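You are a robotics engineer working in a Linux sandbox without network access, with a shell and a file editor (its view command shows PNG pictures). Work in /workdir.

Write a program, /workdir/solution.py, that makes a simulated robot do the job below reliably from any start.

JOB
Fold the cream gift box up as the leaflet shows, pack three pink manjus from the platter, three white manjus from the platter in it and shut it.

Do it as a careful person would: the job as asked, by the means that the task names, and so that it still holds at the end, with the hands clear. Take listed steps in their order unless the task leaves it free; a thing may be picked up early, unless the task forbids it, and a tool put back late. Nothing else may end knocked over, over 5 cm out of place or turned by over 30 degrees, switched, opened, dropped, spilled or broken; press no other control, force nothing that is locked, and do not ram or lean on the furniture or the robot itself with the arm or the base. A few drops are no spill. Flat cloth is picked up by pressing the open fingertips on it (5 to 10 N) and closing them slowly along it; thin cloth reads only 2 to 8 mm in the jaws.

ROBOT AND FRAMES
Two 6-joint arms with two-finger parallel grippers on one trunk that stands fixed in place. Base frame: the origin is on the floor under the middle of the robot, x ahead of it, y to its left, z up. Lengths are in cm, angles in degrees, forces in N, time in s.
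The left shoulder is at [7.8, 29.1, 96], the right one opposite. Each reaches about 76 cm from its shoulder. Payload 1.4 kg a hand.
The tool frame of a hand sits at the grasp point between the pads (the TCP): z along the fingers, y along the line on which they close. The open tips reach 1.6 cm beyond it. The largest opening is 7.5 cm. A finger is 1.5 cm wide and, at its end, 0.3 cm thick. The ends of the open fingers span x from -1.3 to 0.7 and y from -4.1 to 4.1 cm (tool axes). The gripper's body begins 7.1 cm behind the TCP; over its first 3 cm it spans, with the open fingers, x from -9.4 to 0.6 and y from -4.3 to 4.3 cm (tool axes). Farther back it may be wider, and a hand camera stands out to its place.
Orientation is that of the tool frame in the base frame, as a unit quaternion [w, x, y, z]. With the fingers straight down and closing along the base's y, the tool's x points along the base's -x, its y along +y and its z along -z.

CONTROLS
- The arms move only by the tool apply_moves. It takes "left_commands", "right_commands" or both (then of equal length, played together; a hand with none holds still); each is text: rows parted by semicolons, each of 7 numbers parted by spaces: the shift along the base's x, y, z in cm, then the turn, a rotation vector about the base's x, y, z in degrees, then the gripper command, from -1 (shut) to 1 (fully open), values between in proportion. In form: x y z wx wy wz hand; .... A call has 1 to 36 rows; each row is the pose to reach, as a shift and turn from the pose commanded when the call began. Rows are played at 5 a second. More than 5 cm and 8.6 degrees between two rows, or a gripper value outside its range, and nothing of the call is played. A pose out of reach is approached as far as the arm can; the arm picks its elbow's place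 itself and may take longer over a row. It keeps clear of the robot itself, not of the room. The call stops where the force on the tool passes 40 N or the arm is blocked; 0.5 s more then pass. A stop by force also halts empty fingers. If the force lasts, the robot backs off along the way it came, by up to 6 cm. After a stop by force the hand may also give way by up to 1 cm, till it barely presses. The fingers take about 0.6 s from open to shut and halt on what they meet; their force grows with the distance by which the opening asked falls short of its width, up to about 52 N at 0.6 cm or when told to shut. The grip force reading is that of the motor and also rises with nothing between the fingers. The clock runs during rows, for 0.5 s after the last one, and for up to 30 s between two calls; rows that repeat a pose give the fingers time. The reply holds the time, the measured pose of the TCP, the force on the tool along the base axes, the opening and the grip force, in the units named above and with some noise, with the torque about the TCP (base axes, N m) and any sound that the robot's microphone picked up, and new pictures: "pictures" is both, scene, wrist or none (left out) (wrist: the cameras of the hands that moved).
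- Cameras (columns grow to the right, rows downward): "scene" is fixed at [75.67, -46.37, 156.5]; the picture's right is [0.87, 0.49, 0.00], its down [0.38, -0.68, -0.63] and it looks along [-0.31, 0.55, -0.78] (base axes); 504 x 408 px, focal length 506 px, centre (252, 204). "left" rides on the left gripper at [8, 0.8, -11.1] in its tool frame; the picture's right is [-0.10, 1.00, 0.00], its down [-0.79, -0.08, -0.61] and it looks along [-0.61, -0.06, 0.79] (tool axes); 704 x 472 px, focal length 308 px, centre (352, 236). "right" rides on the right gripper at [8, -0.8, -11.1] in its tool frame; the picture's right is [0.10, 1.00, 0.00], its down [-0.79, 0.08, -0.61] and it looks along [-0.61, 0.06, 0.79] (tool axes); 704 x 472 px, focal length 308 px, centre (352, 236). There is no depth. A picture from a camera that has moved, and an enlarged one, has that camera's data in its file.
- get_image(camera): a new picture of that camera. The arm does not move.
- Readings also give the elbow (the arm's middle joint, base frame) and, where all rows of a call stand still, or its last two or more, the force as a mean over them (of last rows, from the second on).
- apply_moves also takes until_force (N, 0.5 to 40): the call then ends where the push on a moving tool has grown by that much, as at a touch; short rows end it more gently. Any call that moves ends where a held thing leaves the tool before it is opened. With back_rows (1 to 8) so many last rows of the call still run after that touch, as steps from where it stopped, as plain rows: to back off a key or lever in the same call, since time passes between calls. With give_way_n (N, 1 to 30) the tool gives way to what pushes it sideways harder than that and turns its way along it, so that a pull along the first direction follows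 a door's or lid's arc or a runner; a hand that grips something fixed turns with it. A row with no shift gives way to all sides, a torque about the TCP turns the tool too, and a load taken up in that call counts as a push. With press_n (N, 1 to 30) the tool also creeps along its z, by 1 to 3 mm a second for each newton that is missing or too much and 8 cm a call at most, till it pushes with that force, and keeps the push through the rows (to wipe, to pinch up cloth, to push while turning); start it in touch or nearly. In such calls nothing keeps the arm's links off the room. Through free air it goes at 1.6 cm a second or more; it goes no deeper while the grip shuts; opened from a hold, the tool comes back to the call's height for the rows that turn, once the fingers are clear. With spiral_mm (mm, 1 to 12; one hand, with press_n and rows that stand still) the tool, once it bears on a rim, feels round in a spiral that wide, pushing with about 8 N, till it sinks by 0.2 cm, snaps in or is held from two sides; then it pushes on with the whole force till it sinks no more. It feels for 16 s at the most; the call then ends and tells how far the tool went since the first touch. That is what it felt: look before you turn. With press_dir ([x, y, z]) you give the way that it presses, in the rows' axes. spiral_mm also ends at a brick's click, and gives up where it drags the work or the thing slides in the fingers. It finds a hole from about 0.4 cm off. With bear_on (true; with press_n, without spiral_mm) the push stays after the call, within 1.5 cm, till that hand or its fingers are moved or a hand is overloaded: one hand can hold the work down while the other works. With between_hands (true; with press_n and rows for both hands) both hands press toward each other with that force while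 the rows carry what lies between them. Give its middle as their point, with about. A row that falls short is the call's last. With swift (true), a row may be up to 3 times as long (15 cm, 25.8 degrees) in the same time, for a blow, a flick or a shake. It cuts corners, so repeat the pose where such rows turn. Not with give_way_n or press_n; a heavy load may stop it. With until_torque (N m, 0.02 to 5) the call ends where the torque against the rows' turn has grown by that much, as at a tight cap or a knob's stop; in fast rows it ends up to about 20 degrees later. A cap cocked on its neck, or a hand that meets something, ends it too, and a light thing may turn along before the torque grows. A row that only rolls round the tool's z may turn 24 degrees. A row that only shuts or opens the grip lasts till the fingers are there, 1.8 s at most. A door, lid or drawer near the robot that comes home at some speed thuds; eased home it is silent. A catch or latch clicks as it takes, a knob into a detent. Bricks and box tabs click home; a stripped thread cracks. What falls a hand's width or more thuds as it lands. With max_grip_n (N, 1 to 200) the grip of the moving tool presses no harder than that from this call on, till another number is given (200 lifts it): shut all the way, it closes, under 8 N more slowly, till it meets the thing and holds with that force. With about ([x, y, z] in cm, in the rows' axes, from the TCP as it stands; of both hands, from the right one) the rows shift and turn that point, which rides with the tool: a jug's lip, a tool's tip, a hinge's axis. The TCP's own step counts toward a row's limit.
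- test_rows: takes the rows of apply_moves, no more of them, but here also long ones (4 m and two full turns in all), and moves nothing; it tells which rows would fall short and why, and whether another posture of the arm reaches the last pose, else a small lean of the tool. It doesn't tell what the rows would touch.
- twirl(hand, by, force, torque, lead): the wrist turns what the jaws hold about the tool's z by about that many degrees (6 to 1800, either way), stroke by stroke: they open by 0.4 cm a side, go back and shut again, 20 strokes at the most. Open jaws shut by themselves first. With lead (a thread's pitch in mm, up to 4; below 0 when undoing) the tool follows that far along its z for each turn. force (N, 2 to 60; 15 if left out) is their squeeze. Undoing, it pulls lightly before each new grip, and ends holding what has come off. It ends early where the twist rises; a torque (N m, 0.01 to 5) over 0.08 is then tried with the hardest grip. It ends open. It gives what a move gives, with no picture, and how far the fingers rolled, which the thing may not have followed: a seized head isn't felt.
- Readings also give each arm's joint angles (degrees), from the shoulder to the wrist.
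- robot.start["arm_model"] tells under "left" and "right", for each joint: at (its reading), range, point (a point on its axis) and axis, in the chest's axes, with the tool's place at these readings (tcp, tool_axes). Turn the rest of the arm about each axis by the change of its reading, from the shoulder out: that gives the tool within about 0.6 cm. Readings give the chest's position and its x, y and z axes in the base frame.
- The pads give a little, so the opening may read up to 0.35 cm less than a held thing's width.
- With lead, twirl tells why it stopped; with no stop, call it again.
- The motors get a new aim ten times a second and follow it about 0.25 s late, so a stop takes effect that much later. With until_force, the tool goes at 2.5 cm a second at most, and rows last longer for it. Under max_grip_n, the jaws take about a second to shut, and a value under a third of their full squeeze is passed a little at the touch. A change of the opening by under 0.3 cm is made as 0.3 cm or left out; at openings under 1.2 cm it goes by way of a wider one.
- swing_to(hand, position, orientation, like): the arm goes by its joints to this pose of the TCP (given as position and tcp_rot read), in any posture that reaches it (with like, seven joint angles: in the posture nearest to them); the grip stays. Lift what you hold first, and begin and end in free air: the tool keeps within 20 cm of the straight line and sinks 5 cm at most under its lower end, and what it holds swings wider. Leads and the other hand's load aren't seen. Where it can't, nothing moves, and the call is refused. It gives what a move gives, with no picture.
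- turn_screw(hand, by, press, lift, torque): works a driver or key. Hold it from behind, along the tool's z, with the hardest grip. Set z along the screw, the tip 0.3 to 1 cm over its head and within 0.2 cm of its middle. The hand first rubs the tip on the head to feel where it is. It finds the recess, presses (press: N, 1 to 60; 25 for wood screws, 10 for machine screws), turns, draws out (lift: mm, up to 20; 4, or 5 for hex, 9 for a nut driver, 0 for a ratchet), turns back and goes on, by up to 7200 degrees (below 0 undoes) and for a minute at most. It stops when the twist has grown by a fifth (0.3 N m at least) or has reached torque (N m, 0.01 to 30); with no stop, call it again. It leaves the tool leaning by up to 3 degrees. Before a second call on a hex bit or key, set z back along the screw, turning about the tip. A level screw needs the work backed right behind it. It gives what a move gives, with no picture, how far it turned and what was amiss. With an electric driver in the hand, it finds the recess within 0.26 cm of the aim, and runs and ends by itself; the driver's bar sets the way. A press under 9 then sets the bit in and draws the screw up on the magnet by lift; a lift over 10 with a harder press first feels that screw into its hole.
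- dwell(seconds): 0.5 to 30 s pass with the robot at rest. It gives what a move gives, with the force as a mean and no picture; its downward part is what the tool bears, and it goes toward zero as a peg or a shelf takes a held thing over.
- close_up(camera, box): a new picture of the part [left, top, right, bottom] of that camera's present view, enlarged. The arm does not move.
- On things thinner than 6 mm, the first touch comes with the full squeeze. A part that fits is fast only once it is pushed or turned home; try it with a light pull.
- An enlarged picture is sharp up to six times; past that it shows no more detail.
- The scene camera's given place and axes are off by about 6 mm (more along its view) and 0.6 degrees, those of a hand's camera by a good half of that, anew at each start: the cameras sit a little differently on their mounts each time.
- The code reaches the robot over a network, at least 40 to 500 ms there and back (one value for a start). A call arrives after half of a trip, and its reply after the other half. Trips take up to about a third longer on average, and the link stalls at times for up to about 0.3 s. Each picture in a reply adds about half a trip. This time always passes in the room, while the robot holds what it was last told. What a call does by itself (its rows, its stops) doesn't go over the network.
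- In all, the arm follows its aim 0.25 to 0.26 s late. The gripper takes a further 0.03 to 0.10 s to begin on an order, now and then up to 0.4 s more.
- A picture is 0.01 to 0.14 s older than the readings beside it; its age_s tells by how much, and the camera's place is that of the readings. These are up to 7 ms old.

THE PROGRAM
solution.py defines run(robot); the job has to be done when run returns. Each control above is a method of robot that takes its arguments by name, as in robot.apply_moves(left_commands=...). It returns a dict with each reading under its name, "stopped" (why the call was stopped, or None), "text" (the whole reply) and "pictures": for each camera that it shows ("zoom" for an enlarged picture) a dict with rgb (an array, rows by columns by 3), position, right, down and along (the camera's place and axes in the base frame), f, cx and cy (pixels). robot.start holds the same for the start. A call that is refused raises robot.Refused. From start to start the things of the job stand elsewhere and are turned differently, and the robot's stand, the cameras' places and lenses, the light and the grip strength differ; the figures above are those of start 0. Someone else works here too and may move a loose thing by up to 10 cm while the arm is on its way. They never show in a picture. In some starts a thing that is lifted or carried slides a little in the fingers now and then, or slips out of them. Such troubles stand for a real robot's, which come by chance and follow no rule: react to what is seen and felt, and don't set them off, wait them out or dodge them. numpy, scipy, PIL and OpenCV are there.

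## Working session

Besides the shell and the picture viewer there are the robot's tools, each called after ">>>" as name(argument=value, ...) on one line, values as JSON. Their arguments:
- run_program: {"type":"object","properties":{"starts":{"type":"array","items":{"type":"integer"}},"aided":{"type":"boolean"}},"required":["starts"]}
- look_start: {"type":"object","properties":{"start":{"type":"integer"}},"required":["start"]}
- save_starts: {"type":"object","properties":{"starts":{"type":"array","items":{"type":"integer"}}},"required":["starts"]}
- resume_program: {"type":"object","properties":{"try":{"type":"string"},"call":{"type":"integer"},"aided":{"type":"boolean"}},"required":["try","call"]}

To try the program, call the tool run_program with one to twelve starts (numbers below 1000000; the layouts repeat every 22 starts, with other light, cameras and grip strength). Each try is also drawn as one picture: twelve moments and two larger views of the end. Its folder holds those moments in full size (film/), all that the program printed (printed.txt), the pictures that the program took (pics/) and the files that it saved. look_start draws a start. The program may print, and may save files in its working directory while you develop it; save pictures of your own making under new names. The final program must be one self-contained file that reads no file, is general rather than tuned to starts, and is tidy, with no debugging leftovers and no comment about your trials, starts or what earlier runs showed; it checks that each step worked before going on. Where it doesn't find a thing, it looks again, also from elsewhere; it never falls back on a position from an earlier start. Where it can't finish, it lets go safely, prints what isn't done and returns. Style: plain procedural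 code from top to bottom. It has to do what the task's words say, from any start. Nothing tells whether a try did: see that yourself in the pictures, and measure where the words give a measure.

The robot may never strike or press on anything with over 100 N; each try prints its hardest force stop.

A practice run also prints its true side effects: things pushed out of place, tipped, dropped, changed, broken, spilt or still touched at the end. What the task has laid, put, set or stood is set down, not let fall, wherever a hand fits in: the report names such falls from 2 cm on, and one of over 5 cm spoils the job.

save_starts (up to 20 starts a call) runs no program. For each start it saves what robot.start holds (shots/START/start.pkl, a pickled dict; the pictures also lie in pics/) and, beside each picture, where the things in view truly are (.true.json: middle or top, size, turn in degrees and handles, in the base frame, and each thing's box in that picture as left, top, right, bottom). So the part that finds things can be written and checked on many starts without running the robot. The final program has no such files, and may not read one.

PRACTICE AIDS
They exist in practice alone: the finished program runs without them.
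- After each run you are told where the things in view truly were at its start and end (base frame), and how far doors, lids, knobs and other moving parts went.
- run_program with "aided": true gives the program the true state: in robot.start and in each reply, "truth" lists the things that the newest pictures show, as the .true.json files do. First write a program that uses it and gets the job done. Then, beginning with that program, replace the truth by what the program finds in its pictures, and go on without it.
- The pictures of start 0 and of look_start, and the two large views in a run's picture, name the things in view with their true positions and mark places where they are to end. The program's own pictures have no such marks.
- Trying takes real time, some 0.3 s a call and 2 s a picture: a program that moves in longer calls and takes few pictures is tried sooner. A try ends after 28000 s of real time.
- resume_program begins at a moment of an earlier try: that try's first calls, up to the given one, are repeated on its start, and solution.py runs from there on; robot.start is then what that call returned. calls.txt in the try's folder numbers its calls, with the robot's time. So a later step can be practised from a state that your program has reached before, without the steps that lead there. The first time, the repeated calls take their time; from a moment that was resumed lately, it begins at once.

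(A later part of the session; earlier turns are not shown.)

```bash
cd /workdir; r=$(ls -d runs/08[4-9]_start31 | tail -1); cat $r/log.txt | grep -v ' off \| reset ' | sed -e 's/; the commanded.*//' -e 's/  */ /g' -e 's/ box\[.*//' | tail -n +3 | cut -c1-160; cp $r/pic_s.png /tmp/o.png
```

```text
touch 0 25 90 dq [-0. 1. -2. 1. 0. -0.] room 1.0 lbe [263] R [-3.2 17.5 0.2] e[-0.2 -0. -0.1] F[3. -6. 1.] g0.0 ls=89 lbe=91 rbe=91
0.3 dq [-0. 2. 3. 3. -1. 0.] room 0.8 lbe [264] R [-3.2 17.2 -0.3] e[-0.2 -0.3 -0.6] F[-2. 2. 7.] g0.0
 # 266 stopped in row 7 (right hand): the arm was blocked (hand on something outside)
STOP dq [0. 0. 0. 0. 0. 0.] room 1.2 lbe [266] R [-3.6 17.8 0.5] e[0. 0. 0.] F[2. -5. 2.] g0.0
the right hand cannot reach [36.8 27.3 74.6]
the right hand cannot reach [35. 25.6 74.6]
touch 0 35 0 dq [-0. 2. -2. 2. -0. 0.] room 3.2 rbe [271] R [-3.2 17.5 0.5] e[-0.2 0. 0.2] F[1. -6. 2.] g0.0
0.3 dq [-0. 3. 1. 5. 0. -0.] room 3.3 rbe [272] R [-3.4 17.3 0.1] e[-0.4 -0.2 -0.2] F[-2. 4. 6.] g0.0
 # 273 stopped in row 7 (right hand): the arm was blocked (hand on something outside)
STOP dq [0. 0. 0. 0. 0. 0.] room 3.3 rbe [273] R [-3.5 17.4 0.3] e[0. 0. 0.] F[2. -7. 1.] g0.0
Trying to fold the tuck flap: the right hand cannot reach [36.9 27.9 72.3]
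 = [284] look u9.3 v26.4 -45 q0.80 e[ 0. -0.2] 1 lf-2
 @ 285 cpu 5 wall 61
 > fold the tuck flap l c0.1 lf7.0 p[3. 29. 3.] z[-0. -0.1] r c1.1 lbe1.2 p[-0. 18. 0.] z[-0.1 0.4] ap1.0
R [[0.97, 0.26, -0.0], [0.23, -0.88, -0.42], [-0.11, 0.41, -0.91]] push [ -0.38 1.42 -22. ] cal [-0.87 1.55 -2.18 7.77 -1.62 1.48 0. 0.05 -0.02 0.58 0.44 0. 0.0
touch 0 25 90 dq [-0. 1. -2. 1. 0. -0.] room 1.1 lbe [288] R [-0.1 17.4 0.3] e[-0.1 -0.1 -0. ] F[1. -5. -0.] g0.0 rs=90
0.3 dq [-0. 4. 1. 5. -1. 0.] room 0.8 lbe [289] R [-0.5 16.9 -0.3] e[-0.5 -0.6 -0.6] F[-3. 3. 8.] g0.0
 # 291 stopped in row 8 (right hand): the arm was blocked (hand on something outside)
STOP dq [0. 0. 0. 0. 0. 0.] room 1.2 lbe [291] R [-0.8 17.7 0.4] e[0. 0. 0.] F[2. -5. 1.] g0.0
the right hand cannot reach [38.9 25.3 74.6]
the right hand cannot reach [37.1 23.6 74.6]
touch 0 35 0 dq [-0. 1. -1. 0. 0. 0.] room 2.5 rbe [296] R [0. 17.5 0.5] e[0. 0. 0.2] F[1. -5. 0.] g0.0
0.3 dq [-0. 4. 2. 5. 0. -0.] room 2.6 rbe [297] R [-0.2 17.2 -0. ] e[-0.2 -0.3 -0.3] F[-2. 4. 8.] g0.0
 # 298 stopped in row 8 (right hand): the arm was blocked (hand on something outside)
STOP dq [0. 0. 0. 0. 0. 0.] room 2.3 rbe [298] R [-0.6 17.8 0.7] e[0. 0. 0.] F[2. -5. 1.] g0.0
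 # 303 stopped in row 4 (right hand): the arm was blocked (hand on something outside)
Trying to fold the tuck flap: the move ended early: stopped in row 4 (right hand): the arm was blocked (hand on something outside)
 # 304 stopped in row 1 (right hand): the arm was blocked
While withdrawing: the move ended early: stopped in row 1 (right hand): the arm was blocked
 # 306 stopped in row 1 (right hand): the arm was blocked (hand on something outside)
While withdrawing: the move ended early: stopped in row 1 (right hand): the arm was blocked (hand on something outside)
 = [312] look u9.3 v26.6 -45 q0.81 e[-0.1 -0.2] 1 lf-2
 @ 313 cpu 9 wall 125
 > fold the tuck flap l c0.2 lf7.0 p[6. 29. 3.] z[-0. -0.1] r c2.2 rs1.4 p[3. 18. 0.] z[-0.1 0.7] ap1.3
R [[0.15, -0.69, -0.71], [-0.98, -0.21, -0.0], [-0.15, 0.69, -0.71]] push [ -0.92 4.3 -22. ] cal [-0.87 1.55 -2.18 7.77 -1.62 1.48 0. 0.05 -0.02 0.58 0.44 0. 0.
touch 0 25 90 dq [-0. 1. -1. 0. 0. -0.] room 1.8 base [316] R [2.6 17.3 0.4] e[-0.4 -0.2 0.1] F[0. -3. 1.] g0.0
0.3 dq [-0. 4. 1. 5. 0. -0.] room 1.6 base [317] R [2.3 17.1 -0. ] e[-0.7 -0.4 -0.3] F[0. -2. 8.] g0.0
 # 319 stopped in row 8 (right hand): the arm was blocked (hand on something outside)
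STOP dq [0. 0. 0. 0. 0. 0.] room 1.9 base [319] R [2.1 17.2 0.4] e[0. 0. 0.] F[2. -5. 1.] g0.0
touch 2.5 25 90 dq [-0. 1. -1. 1. -0. -0.] room 0.4 rbe [324] R [3. 20.1 0.4] e[0. 0.1 0.1] F[1. -5. 1.] g0.0
0.3 dq [-0. 4. 1. 6. 0. -0.] room 0.3 rbe [325] R [2.8 19.8 -0.1] e[-0.2 -0.2 -0.4] F[-1. 0. 6.] g0.0
 # 326 stopped in row 8 (right hand): the arm was blocked (hand on something outside)
STOP dq [0. 0. 0. 0. 0. 0.] room 0.3 rbe [326] R [2.4 20.3 0.6] e[0. 0. 0.] F[1. -6. 1.] g0.0
the right hand cannot reach [39.3 21.6 74.6]
touch 0 35 0 dq [ 0. 1. -1. 0. 0. 0.] room 2.2 rs [331] R [3.1 17.5 0.3] e[0.1 -0. 0. ] F[2. -5. 0.] g0.0
0.3 dq [ 0. 3. 2. 4. 0. -0.] room 2.1 rs [332] R [3.1 17.3 -0. ] e[0.1 -0.2 -0.3] F[1. -2. 8.] g0.0
1 dq [-0. 9. 6. 12. 1. -0.] room 2.5 rs [333] R [2.3 16.5 -1.1] e[-0.7 -1. -1.4] F[-1. -1. 21.] g0.0
touch 2 35 0 dq [-0. 2. -1. 1. -0. -0.] room 1.0 rbe [337] R [3. 19.9 1.1] e[0. 0.4 0.8] F[1. -7. 2.] g0.0
0.3 dq [-0. 2. 3. 3. -0. -0.] room 0.8 rbe [338] R [2.9 19.4 -0. ] e[-0.1 -0.1 -0.3] F[-2. 1. 7.] g0.0
1 dq [-0. 9. 6. 13. 1. -1.] room 1.0 rbe [339] R [2.4 18.6 -1.1] e[-0.6 -0.9 -1.4] F[-0. -3. 21.] g0.0
 # 341 stopped in row 3 (right hand): the arm was blocked
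Trying to fold the tuck flap: the move ended early: stopped in row 3 (right hand): the arm was blocked
 = [348] look u9.3 v26.7 -45 q0.82 e[-0.1 -0.2] 1 lf-2
 @ 349 cpu 14 wall 204
 > fold the tuck flap l c0.6 lf7.0 p[3. 29. 3.] z[0. -0.1] r c1.6 lbe1.2 p[-0. 18. 0.] z[-0.1 0.4] ap0.7
R [[0.97, 0.25, -0.0], [0.23, -0.88, -0.42], [-0.11, 0.41, -0.91]] push [ -0.37 1.42 -22. ] cal [-0.87 1.55 -2.18 7.77 -1.62 1.48 0. 0.05 -0.02 0.58 0.44 0. 0.0
touch 0 25 90 dq [-0. 1. 0. 0. 0. -0.] room 1.2 lbe [352] R [-0. 17.6 0.4] e[-0. 0.1 0.1] F[-1. 3. 1.] g0.0
0.3 dq [-0. 3. 3. 4. -1. 1.] room 0.8 lbe [353] R [-0.4 17.2 -0.3] e[-0.4 -0.3 -0.6] F[-0. 1. 6.] g0.0
 # 355 stopped in row 8 (right hand): the arm was blocked (hand on something outside)
STOP dq [0. 0. 0. 0. 0. 0.] room 1.2 lbe [355] R [-0.7 17.9 0.4] e[0. 0. 0.] F[2. -5. 2.] g0.0
the right hand cannot reach [39. 25.6 74.6]
the right hand cannot reach [37.3 23.8 74.6]
touch 0 35 0 dq [-0. 1. -1. 1. -0. 0.] room 2.5 rbe [360] R [-0.3 17.6 0.4] e[-0.3 0.1 0.1] F[2. -7. 1.] g0.0
0.3 dq [-0. 3. 2. 6. 0. -0.] room 2.6 rbe [361] R [-0.5 17.3 -0.1] e[-0.5 -0.2 -0.4] F[-0. -3. 8.] g0.0
 # 362 stopped in row 8 (right hand): the arm was blocked (hand on something outside)
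STOP dq [0. 0. 0. 0. 0. 0.] room 2.2 rbe [362] R [-0.7 18. 0.7] e[0. 0. 0.] F[2. -6. 2.] g0.0
touch 2 35 0 dq [-0. 1. -2. 0. 0. -0.] room 1.6 rbe [367] R [0.2 18.7 0.6] e[0.1 -0.3 0.3] F[2. -6. 0.] g0.0
 # 368 stopped in row 4 (right hand): the arm was blocked (hand on something outside)
STOP dq [0. 0. 0. 0. 0. 0.] room 0.7 rbe [368] R [0.1 19.5 0.4] e[0. 0. 0.] F[3. -8. 1.] g0.0
 # 369 stopped in row 1 (right hand): the arm was blocked (hand on something outside)
Trying to fold the tuck flap: the move ended early: stopped in row 1 (right hand): the arm was blocked (hand on something outside)
 # 370 stopped in row 1 (right hand): the arm was blocked (hand on something outside)
While withdrawing: the move ended early: stopped in row 1 (right hand): the arm was blocked (hand on something outside)
 = [377] look u9.2 v27.0 -45 q0.82 e[-0. -0.2] 1 lf-2
 @ 378 cpu 20 wall 270
 > fold the tuck flap l c0.4 lf7.0 p[3. 29. 3.] z[-0. -0.1] r c0.9 lbe1.2 p[0. 18. 0.] z[-0.1 0.4] ap0.5
R [[0.97, 0.25, -0.0], [0.23, -0.88, -0.42], [-0.11, 0.41, -0.91]] push [ -0.37 1.42 -22. ] cal [-0.87 1.55 -2.18 7.77 -1.62 1.48 0. 0.05 -0.02 0.58 0.44 0. 0.0
touch 0 25 90 dq [-0. 1. -1. 1. 0. -0.] room 1.1 lbe [381] R [-0. 17.5 0.2] e[-0. -0. -0.1] F[2. -5. 1.] g0.0
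0.3 dq [-0. 4. 1. 5. -1. 0.] room 0.8 lbe [382] R [-0.3 17.1 -0.2] e[-0.3 -0.4 -0.5] F[-1. 5. 8.] g0.0
 # 384 stopped in row 8 (right hand): the arm was blocked (hand on something outside)
STOP dq [0. 0. 0. 0. 0. 0.] room 1.4 lbe [384] R [-0.9 18. 0.8] e[0. 0. 0.] F[2. -5. 2.] g0.0
the right hand cannot reach [39.2 25.8 74.6]
the right hand cannot reach [37.4 24. 74.6]
touch 0 35 0 dq [-0. 1. -1. 1. -0. 0.] room 2.5 rbe [389] R [0.1 17.5 0.4] e[0.1 0. 0.1] F[2. -7. 2.] g0.0
0.3 dq [-0. 3. 2. 4. 0. 0.] room 2.8 rbe [390] R [-0.2 17.1 -0. ] e[-0.2 -0.4 -0.3] F[-1. 3. 6.] g0.0
 # 391 stopped in row 8 (right hand): the arm was blocked (hand on something outside)
STOP dq [0. 0. 0. 0. 0. 0.] room 2.3 rbe [391] R [-0.7 17.9 0.9] e[0. 0. 0.] F[1. -5. 2.] g0.0
Trying to fold the tuck flap: the right hand cannot reach [39.3 26.4 72.3]
 = [401] look u9.2 v27.0 -45 q0.83 e[-0. -0.2] 1 lf-2
 @ 402 cpu 24 wall 324
Stopped: could not fold the tuck flap. Not done: fold the back wall, the wings and the flap; pack the pink manjus; pack the white manjus; shut the box.
```

View /tmp/o.png

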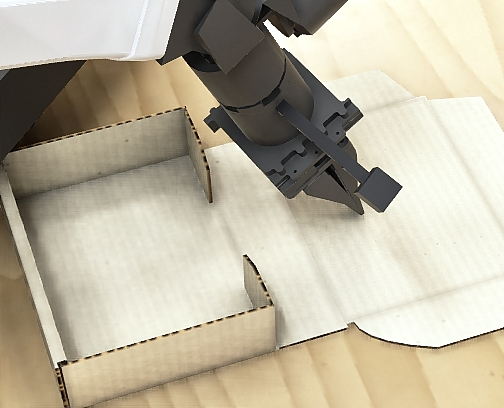

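```bash
cd /workdir; wc src/*; ls dev runs | tail -80
```

```text
   325   1895  13437 src/1_core.py
    87    670   4375 src/2_box.py
   302   2075  14122 src/3_room.py
   615   4122  31143 src/4_see.py
   502   3836  25993 src/5_fold.py
   306   1979  14658 src/6_pack.py
  2137  14577 103728 total
057_start0
058_start0
059_start0
060_start0
061_start0
062_start0
063_start0
064_start0
065_start0
066_start0
067_start0
068_start0
068_start1
068_start2
069_start0
069_start1
069_start2
070_start0
070_start13
070_start8
071_start0
071_start13
071_start8
072_start0
072_start13
072_start5
072_start8
073_start0
073_start1
073_start13
073_start2
073_start20
073_start4
073_start6
073_start9
074_start0
074_start1
074_start16
074_start2
074_start20
074_start4
074_start6
074_start7
075_start0
075_start1
075_start16
075_start2
075_start20
075_start4
075_start6
075_start7
076_start2
077_start2
078_start2
079_start21
079_start3
080_start16
080_start18
080_start2
080_start20
080_start3
080_start4
080_start7
080_start9
081_start7
082_start25
082_start27
082_start28
082_start29
082_start30
082_start31
082_start32
082_start33
082_start34
082_start35
082_start40
082_start43
083_start31
084_start31
085_start31
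```

```bash
cd /workdir; cat src/1_core.py src/2_box.py
```

```text
"""Fold a mailer gift box from its flat blank, pack six manjus in it and shut it.

Lengths are in cm, angles in degrees and forces in N. The box frame has its origin on the table
under the middle of the base panel, with x to the box's right and y from its front to its lid.
"""
import re
from contextlib import suppress
from functools import lru_cache
from itertools import product

import numpy as np
import cv2
from scipy.ndimage import map_coordinates
from scipy.optimize import least_squares
from scipy.spatial.distance import cdist
from scipy.spatial.transform import Rotation

HANDS = ('left', 'right')
OTHER = {'left': 'right', 'right': 'left'}
SIDE = {'left': 1, 'right': -1}
TABLE = 72.0
JOINTS = [0, 1, 3, 4, 5, 6]
CHEST = np.array([0.0, 0.0, 96.0])
LAG = np.array([0.33, 0.8, 0.45, 0.35, 0.45, 0.3])
GIVE = np.degrees(1 / np.array([80.0, 80.0, 80.0, 10.0, 10.0, 10.0]))
MASSES = np.triu(np.ones((6, 6)))[:, 1:] * [0.137, 0.098, 0.044, 0.039, 0.088]
MASS_PLACES = (np.eye(6)[1:] + np.eye(6)[[2, 3, 3, 4, 5]]) / 2
TIP = np.array([0.0, 0.0, 1.6])
PALM = np.array([-9.0, 0.0, -7.1])
UP = np.array([0.0, 0.0, 1.0])
SKEW = np.cross(np.eye(3), np.eye(3)[:, None]).reshape(3, 9)
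BEARING = np.array([[1, 1, 0], [-1, 1, 0], [0, 0, 2 ** 0.5]]) / 2 ** 0.5  # the box's axes when both arms reach it best
S = {}  # all that is known of the robot and the things on the table


class Trouble(Exception):
    """A step that could not be done."""


class NoRoom(Trouble):
    """The arms cannot get at the work where it lies."""


class Stop(Trouble):
    """The robot has ended a move before its last row."""


class Slip(Stop):
    """What lay between the fingers has left them."""


# ---------------------------------------------------------------- geometry

def unit(v):
    v = np.array(v, float)
    return v / np.sqrt(dot(v, v))[..., None]


def dot(a, b):
    return (a * b).sum(-1)


def cross(a, b):
    return apply(skew(a), b)


def skew(v):
    return (v @ SKEW).reshape(*v.shape[:-1], 3, 3)


def apply(R, v):
    return (R @ np.asarray(v, float)[..., None])[..., 0]


def turn(v):
    """Rotation matrices of rotation vectors in degrees."""
    v = np.radians(v)
    K, a = skew(v), np.sqrt(dot(v, v) + 1e-16)[..., None, None]
    return np.eye(3) + np.sin(a) / a * K + 2 * (np.sin(a / 2) / a) ** 2 * K @ K


def rotvec(R):
    v = np.array([R[2, 1] - R[1, 2], R[0, 2] - R[2, 0], R[1, 0] - R[0, 1]]) / 2
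    sine, cosine = np.sqrt(v @ v), (R[0, 0] + R[1, 1] + R[2, 2] - 1) / 2
    if cosine < -0.9:
        return np.degrees(Rotation.from_matrix(R).as_rotvec())
    return np.degrees(v * np.arctan2(sine, cosine) / max(sine, 1e-15))


def frame(z, x):
    """Tool axes from the fingers' direction and a hint for its x axis."""
    z = unit(z)
    x = unit(x - z * dot(z, x)[..., None])
    return np.stack([x, cross(z, x), z + 0 * x], -1)


# ---------------------------------------------------------------- arm model

def chain(h, q):
    """Nominal TCP, tool axes, joint points and joint axes at one or many sets of angles."""
    m = S['arm'][h]
    R = turn(m['axis'] * (q - m['at'])[..., None])
    for j in range(1, 6):
        R[..., j, :, :] = R[..., j - 1, :, :] @ R[..., j, :, :]
    links = apply(R, np.diff(m['point'], axis=0, append=[m['tcp']]))
    ends = CHEST + m['point'][0] + np.cumsum(links, -2)
    return ends[..., 5, :], R[..., 5, :, :] @ m['axes'], ends - links, apply(R, m['axis'])


def gravity_torques(O, P, A):
    centres = MASS_PLACES @ P
    centres[..., 4, :] += 4 * O[..., 2]
    return cross(A, MASSES @ centres - MASSES.sum(1)[:, None] * P)[..., 2] * -1


def true_chain(h, q, cal=None):
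    """As chain, with the joint offsets, the sag and the mounting found by calibration."""
    c = S['cal'][h] if cal is None else cal
    T, O, P, A = chain(h, q + c[0:6] + c[6:12] * gravity_torques(*chain(h, q)[1:]))
    R, pivot = turn(c[12:15]), np.array([40.0, 15.0, 72.0])
    shift = pivot + c[15:18] - R @ pivot
    return (T + O @ c[18:21]) @ R.T + shift, R @ O, P @ R.T + shift, A @ R.T


def solve(h, p, R, q, model=true_chain, rounds=40):
    """Joint angles for a TCP pose, and how far they fall short of it."""
    lo, hi = S['arm'][h]['range']
    for _ in range(rounds):
        T, O, P, A = model(h, q)
        e = np.r_[p - T, 20 * np.radians(rotvec(R @ O.T))]
        if np.abs(e).max() < 0.005:
            break
        J = np.r_[cross(A, T - P).T, 20 * A.T]
        d = np.degrees(np.linalg.solve(J.T @ J + 0.3 * np.eye(6), J.T @ e))
        q = np.clip(q + d * min(1, 25 / np.abs(d).max()), lo + 1.5, hi - 1.5)
    return q, np.abs(e).max()


def joints(h):
    """Measured joint angles, with the play of the first joint taken off."""
    q = np.array(S['reply'][h + '_joint angles'])[JOINTS]
    q[0] -= 0.16 * np.tanh((S['sent'][h][0] - q[0]) / 0.1)
    return q


def pose(h):
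    """Where the middle between the fingertips truly is, and the tool's axes."""
    T, O = true_chain(h, joints(h))[:2]
    return T + O @ TIP, O


# ---------------------------------------------------------------- motion

def begin(robot):
    S.update(robot=robot, reply=robot.start, arm={}, cal={}, mount={}, sent={}, command={}, aim={}, grip={},
             lag={}, push={}, things={}, manjus=[], angle={}, attempt=0, clicks=0, slack=1.2, holder=None,
             pushed=np.zeros(3), unsure=set(), fixed=set(), dice=np.random.default_rng(1))
    for h in HANDS:
        m = robot.start['arm_model'][h]
        part = {k: np.array(m[k], float)[JOINTS] for k in ('at', 'point', 'axis', 'range')}
        S['arm'][h] = dict(at=part['at'], point=part['point'], axis=unit(part['axis']),
                           range=part['range'].T, tcp=np.array(m['tcp']),
                           axes=Rotation.from_matrix(np.array(m['tool_axes']).T).as_matrix())
        S['cal'][h] = CAL_MEAN.copy()
        S['grip'][h] = 7.5
        restart(h)


def restart(h, measured=None):
    """Take the measured pose as the commanded one, as the robot does at a stop."""
    S['sent'][h] = np.array(S['reply'][h + '_joint angles'])[JOINTS] if measured is None else measured
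    S['command'][h] = chain(h, S['sent'][h])[:2]
    S['aim'][h] = S['sent'][h].copy()
    S['lag'][h], S['push'][h] = np.zeros(6), np.zeros(3)


def reset_command(h):
    """A stop leaves the commanded pose known only roughly; in free air, tell the robot what it is to be."""
    if h in S['unsure'] or np.linalg.norm(miss(h)) > 1.5:
        S['unsure'].discard(h)
        print('   off', h, miss(h))  #D
        p, R = S['command'][h]
        call('swing_to', hand=h, position=p.tolist(), orientation=np.roll(Rotation.from_matrix(R).as_quat(), 1).tolist(),
             like=list(S['reply'][h + '_joint angles']))
        print('   reset', h, miss(h))  #D


def call(name, **arguments):
    try:
        reply = getattr(S['robot'], name)(**arguments)
    except S['robot'].Refused as refusal:
        raise Trouble('%s was refused: %s' % (name, refusal))
    if 'left_position' in reply:
        S['reply'] = reply
    S['clicks'] += sum(heard.count('click') for heard in re.findall(r'heard.*', reply['text']))
    return reply


def aim(h):
    """The fingertip pose that the hand was last sent to."""
    T, O = true_chain(h, S['aim'][h])[:2]
    return T + O @ TIP, O


def way(p=None, R=None, gap=None, push=None, **angle):
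    """A waypoint: fingertip place, tool axes, opening and a force to exert. None keeps the last."""
    return dict(p=None if p is None else np.array(p, float), R=R, gap=gap, push=push, angle=angle)


def plan(paths, speed=3.0, spin=6.0):
    """Rows of joint angles, opening and force that lead through the waypoints of each hand."""
    rows = {h: [] for h in paths}
    last = {h: (*aim(h), S['grip'][h], S['push'][h], S['aim'][h]) for h in paths}
    for i in range(max(len(v) for v in paths.values())):
        goal, n = {}, 1
        for h, path in paths.items():
            w = path[i] if i < len(path) else way()
            goal[h] = [old if w[k] is None else w[k] for k, old in zip(('p', 'R', 'gap', 'push'), last[h])]
            n = max(n, np.linalg.norm(goal[h][0] - last[h][0]) / speed,
                    np.linalg.norm(rotvec(goal[h][1] @ last[h][1].T)) / spin,
                    np.linalg.norm(np.subtract(goal[h][3], last[h][3])) / 2.0)
        n = int(np.ceil(n - 1e-3))
        for h in paths:
            p0, R0, gap0, push0, q = last[h]
            p1, R1, gap1, push1 = goal[h]
            for f in np.arange(1, n + 1) / n:
                R = turn(f * rotvec(R1 @ R0.T)) @ R0
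                q, short = solve(h, p0 + f * (p1 - p0) - R @ TIP, R, q)
                if short > S['slack']:
                    raise Trouble('the %s hand cannot reach %s' % (h, np.round(p1, 1)))
                rows[h].append((q, gap0 + f * (gap1 - gap0), push0 + f * (np.array(push1) - push0)))
            last[h] = (p1, R1, gap1, np.array(push1, float), q)
    return rows


def led(h, q, push, point=TIP):
    """The joint angles to ask for so that the soft joints, at q, exert a force with a point of the hand."""
    T, O, P, A = chain(h, q)
    lo, hi = S['arm'][h]['range']
    torque = apply(cross(A, (T + O @ point)[..., None, :] - P), push) / 100
    return np.clip(q + torque * (GIVE + S['cal'][h][6:12]), lo + 1.1, hi - 1.1)


def asked(rows):
    """What to ask for in each row: the joints are led by their friction and force, in steps that a row allows."""
    last = {h: {key: S[key][h] for key in ('aim', 'lag', 'command')} for h in rows}
    for row in zip(*rows.values()):
        goal = {}
        for h, (q, gap, push) in zip(rows, row):
            lag = np.clip(last[h]['lag'] + 4 * (q - last[h]['aim']), -LAG, LAG)
            sent = led(h, q, push) + lag
            goal[h] = dict(sent=sent, aim=q, lag=lag, grip=gap, push=push, command=chain(h, sent)[:2])
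        steps = {h: between(last[h]['command'], goal[h]['command']) for h in rows}
        n = int(max(max(np.linalg.norm(shift) / 4.8, np.linalg.norm(spin) / 8.3) for shift, spin in steps.values())) + 1
        for f in np.arange(1, n + 1) / n:
            yield {h: dict(goal[h], command=(last[h]['command'][0] + f * shift, turn(f * spin) @ last[h]['command'][1]))
                   for h, (shift, spin) in steps.items()}
        last = goal


def between(start, end):
    """The shift and the turn from one pose to another."""
    return end[0] - start[0], rotvec(end[1] @ start[1].T)


def play(rows, hold=0, **options):
    """Send planned rows, and keep track of what the robot takes as commanded."""
    waiting = list(asked({h: r + r[-1:] * hold for h, r in rows.items()}))
    while waiting:
        batch, commands = waiting[:36], {}
        for h in rows:
            lines = [np.r_[(*between(S['command'][h], row[h]['command']), np.clip(row[h]['grip'] / 3.75 - 1, -1, 1))] for row in batch]
            commands[h + '_commands'] = '; '.join(' '.join('%.3f' % v for v in line) for line in lines)
        lagging = {h: np.array(S['reply'][h + '_joint angles'])[JOINTS] - S['aim'][h] for h in rows}
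        aims = [dict(S['aim'])] * 3 + [{h: row[h]['aim'] for h in rows} for row in batch]
        reply = call('apply_moves', pictures='none', **commands, **options)
        short = re.search(r'out of reach[^:]*: rows? (\d+).*?short by ([\d.]+) cm and ([\d.]+)', reply['text'])
        slip = re.search(r'row (\d+).*held thing left', reply['stopped'] or '')
        played = int((slip or short).group(1)) if slip or short else len(batch)
        for h in rows:
            for key, value in batch[played - 1][h].items():
                S[key][h] = value
        for h in HANDS if reply['stopped'] else ():
            restart(h, aims[played][h] + lagging[h] if slip and h in rows else None)
        S['unsure'].update(HANDS if reply['stopped'] else rows if short else ())
        if slip:
            raise Slip('what was held has left the fingers')
        if reply['stopped'] or (short and float(short.group(2)) + float(short.group(3)) / 5 > S['slack']):
            raise Stop('the move ended early: %s' % (reply['stopped'] or 'out of reach'))
        waiting = waiting[played:]


def move(speed=3.0, spin=6.0, hold=0, options=None, **paths):
    """Lead one hand or both through waypoints, at so many cm and degrees a row."""
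    paths = {h: w if isinstance(w, list) else [w] for h, w in paths.items()}
    if paths:
        play(plan(paths, speed, spin), hold, **(options or {}))


def miss(h):
    """How far the fingertips are from where they were sent."""
    return aim(h)[0] - pose(h)[0]


def settle(h, within=0.25):
    """Take out what friction has left of a free hand's error."""
    p, R = aim(h)
    for _ in range(3):
        error = p - pose(h)[0]
        if np.linalg.norm(error) < within or np.linalg.norm(error) > 1.5:
            return
        move(hold=1, **{h: way(aim(h)[0] + 0.7 * error, R)})


# ---------------------------------------------------------------- calibration
# joint offsets, sag per N m, base turn and shift, tool shift, camera turn and shift
CAL_MEAN = np.r_[np.zeros(6), 0, 0.05, 0.03, 0.52, 0.6, 0, 0, -0.9, 0, 0, 0, 0.3, np.zeros(9)]
CAL_SPREAD = np.r_[1, 1, 1, 1.5, 1.5, 4, 1e-3, 0.02, 0.04, 0.1, 0.3, 1e-3, [0.6] * 3, [0.8] * 3, [0.1] * 3, [0.35] * 3, [0.35] * 3]


def camera_pose(h, q, cal=None):
    c = S['cal'][h] if cal is None else cal
    T, O = true_chain(h, q, c)[:2]
    R, t = S['mount'][h]
    return O @ turn(c[21:24]) @ R, T + O @ (t + c[24:27])


# ---------------------------------------------------------------- the box

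def mirror(outline):
    return [(-x, y) for x, y in outline][::-1]


WALL = [(10.15, -7.35), (15.2, -7.35), (15.2, 7.35), (10.15, 7.35)]
BACK_EAR = [(10.45, 7.35), (15.0, 7.35), (15.0, 11.25), (14.0, 13.2), (10.45, 13.2)]
FRONT_EAR = [(x, -y) for x, y in BACK_EAR][::-1]
WING = [(9.75, 13.35), (10.55, 13.65), (11.75, 14.55), (13.05, 16.3), (13.95, 18.15), (13.95, 24.75), (9.75, 26.35)]
TAB = [(3.95, -18.22), (3.95, -18.52), (7.2, -18.52), (7.2, -18.22), (9.55, -18.22), (9.85, -13.44)]
SLOT = [(3.75, -7.15), (7.4, -7.15), (7.4, -6.69), (3.75, -6.69)]
# The flat blank: parent, a point on the crease, its axis and the outline of the base, the right and left sides,
# their back and front ears, the front wall, wall top and inner wall, the back wall, the lid, its wings and its flap.
PANELS = {
    'base': (None, (0, 7.65), (-1, 0), [(-10.15, -7.65), (10.15, -7.65), (10.15, 7.65), (-10.15, 7.65)]),
    'rs': ('base', (10.15, 0), (0, -1), WALL),
    'ls': ('base', (-10.15, 0), (0, 1), mirror(WALL)),
    'rbe': ('rs', (0, 7.33), (1, 0), BACK_EAR),
    'lbe': ('ls', (0, 7.33), (1, 0), mirror(BACK_EAR)),
    'rfe': ('rs', (0, -7.33), (-1, 0), FRONT_EAR),
    'lfe': ('ls', (0, -7.33), (-1, 0), mirror(FRONT_EAR)),
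    'fw': ('base', (0, -7.65), (-1, 0), [(-10.25, -12.75), (10.25, -12.75), (10.25, -7.65), (-10.25, -7.65)]),
    'wt': ('fw', (0, -12.75), (-1, 0), [(-9.85, -13.44), (9.85, -13.44), (9.85, -12.75), (-9.85, -12.75)]),
    'iw': ('wt', (0, -13.44), (-1, 0), mirror(TAB) + TAB),
    'bw': ('base', (0, 7.65), (1, 0), [(-10.15, 7.65), (10.15, 7.65), (10.15, 12.78), (-10.15, 12.78)]),
    'l': ('bw', (0, 12.78), (1, 0), [(-9.75, 12.78), (9.75, 12.78), (9.75, 27.1), (-9.75, 27.1)]),
    'rlw': ('l', (9.75, 0), (0, -1), WING),
    'llw': ('l', (-9.75, 0), (0, 1), mirror(WING)),
    'lf': ('l', (0, 27.1), (1, 0), [(-9.2, 27.1), (9.2, 27.1), (8.05, 31.35), (-8.05, 31.35)]),
}
TITLES = {'rs': 'right side', 'ls': 'left side', 'rbe': 'right back ear', 'lbe': 'left back ear',
          'rfe': 'right front ear', 'lfe': 'left front ear', 'rlw': 'right wing', 'llw': 'left wing', 'lf': 'tuck flap'}
MIDDLES = {name: np.r_[(np.min(v[3], 0) + np.max(v[3], 0)) / 2, 0.15] for name, v in PANELS.items()}
HALVES = np.array([np.r_[np.ptp(v[3], axis=0) / 2, 0.15] for v in PANELS.values()])


def panel_poses(angle):
    """For each panel, the turn and shift that take its flat place to its folded one (box frame)."""
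    poses = {}
    for name, (parent, point, axis, _) in PANELS.items():
        R, t = poses.get(parent, (np.eye(3), np.zeros(3)))
        hinge, Rh = np.array([*point, 0.15]), turn(np.array([*axis, 0.0]) * angle.get(name, 0.0))
        poses[name] = R @ Rh, t + R @ (hinge - Rh @ hinge)
    return poses


def strip_at(fw, total):
    """The front wall's angle, with a total bend shared out between the two creases of the wall top."""
    top = np.interp(total, [-20, 0, 130, 180], [-5, 0, 12, 66])
    return dict(fw=fw, wt=top, iw=total - top)


def on_panel(name, x, y, **changes):
    """A point in the middle of the card and the panel's axes, in the base frame."""
    R, t = panel_poses({**S['angle'], **changes})[name]
    o, B = S['box']
    return o + B @ (R @ [x, y, 0.15] + t), B @ R


def W(x, y, z):
    """A point of the box frame in the base frame."""
    return S['box'][0] + V(x, y, z)


def V(x, y, z):
    """A direction of the box frame in the base frame."""
    return apply(S['box'][1], [x, y, z])


def leaning(z, camera):
    """Tool axes from the directions of the fingers and of the camera's side, in the box frame."""
    return frame(V(*z), V(*camera))


def touching(R, edge, normal, outward, depth):
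    """Fingertip place at which the shut fingers, reaching over a panel's edge by depth, touch its face; and the point of touch."""
    tips = np.array([(x, y, 0) for x in (0.6, -0.55) for y in (0.22, -0.22)]) @ R.T
    rays = np.array([(x, y, -1) for x in (0, -0.9) for y in (0.175, -0.175)]) @ R.T
    sunk = -depth - (tips @ outward).min()
    length = np.clip(-(tips @ outward + sunk) / np.maximum(rays @ outward, 1e-3), 0, 4)
    corners = np.r_[tips, tips + length[:, None] * rays]
    first = corners[np.argmax(corners @ normal)]
    place = edge + sunk * outward - (0.15 + first @ normal) * normal
    return place, place + first
```

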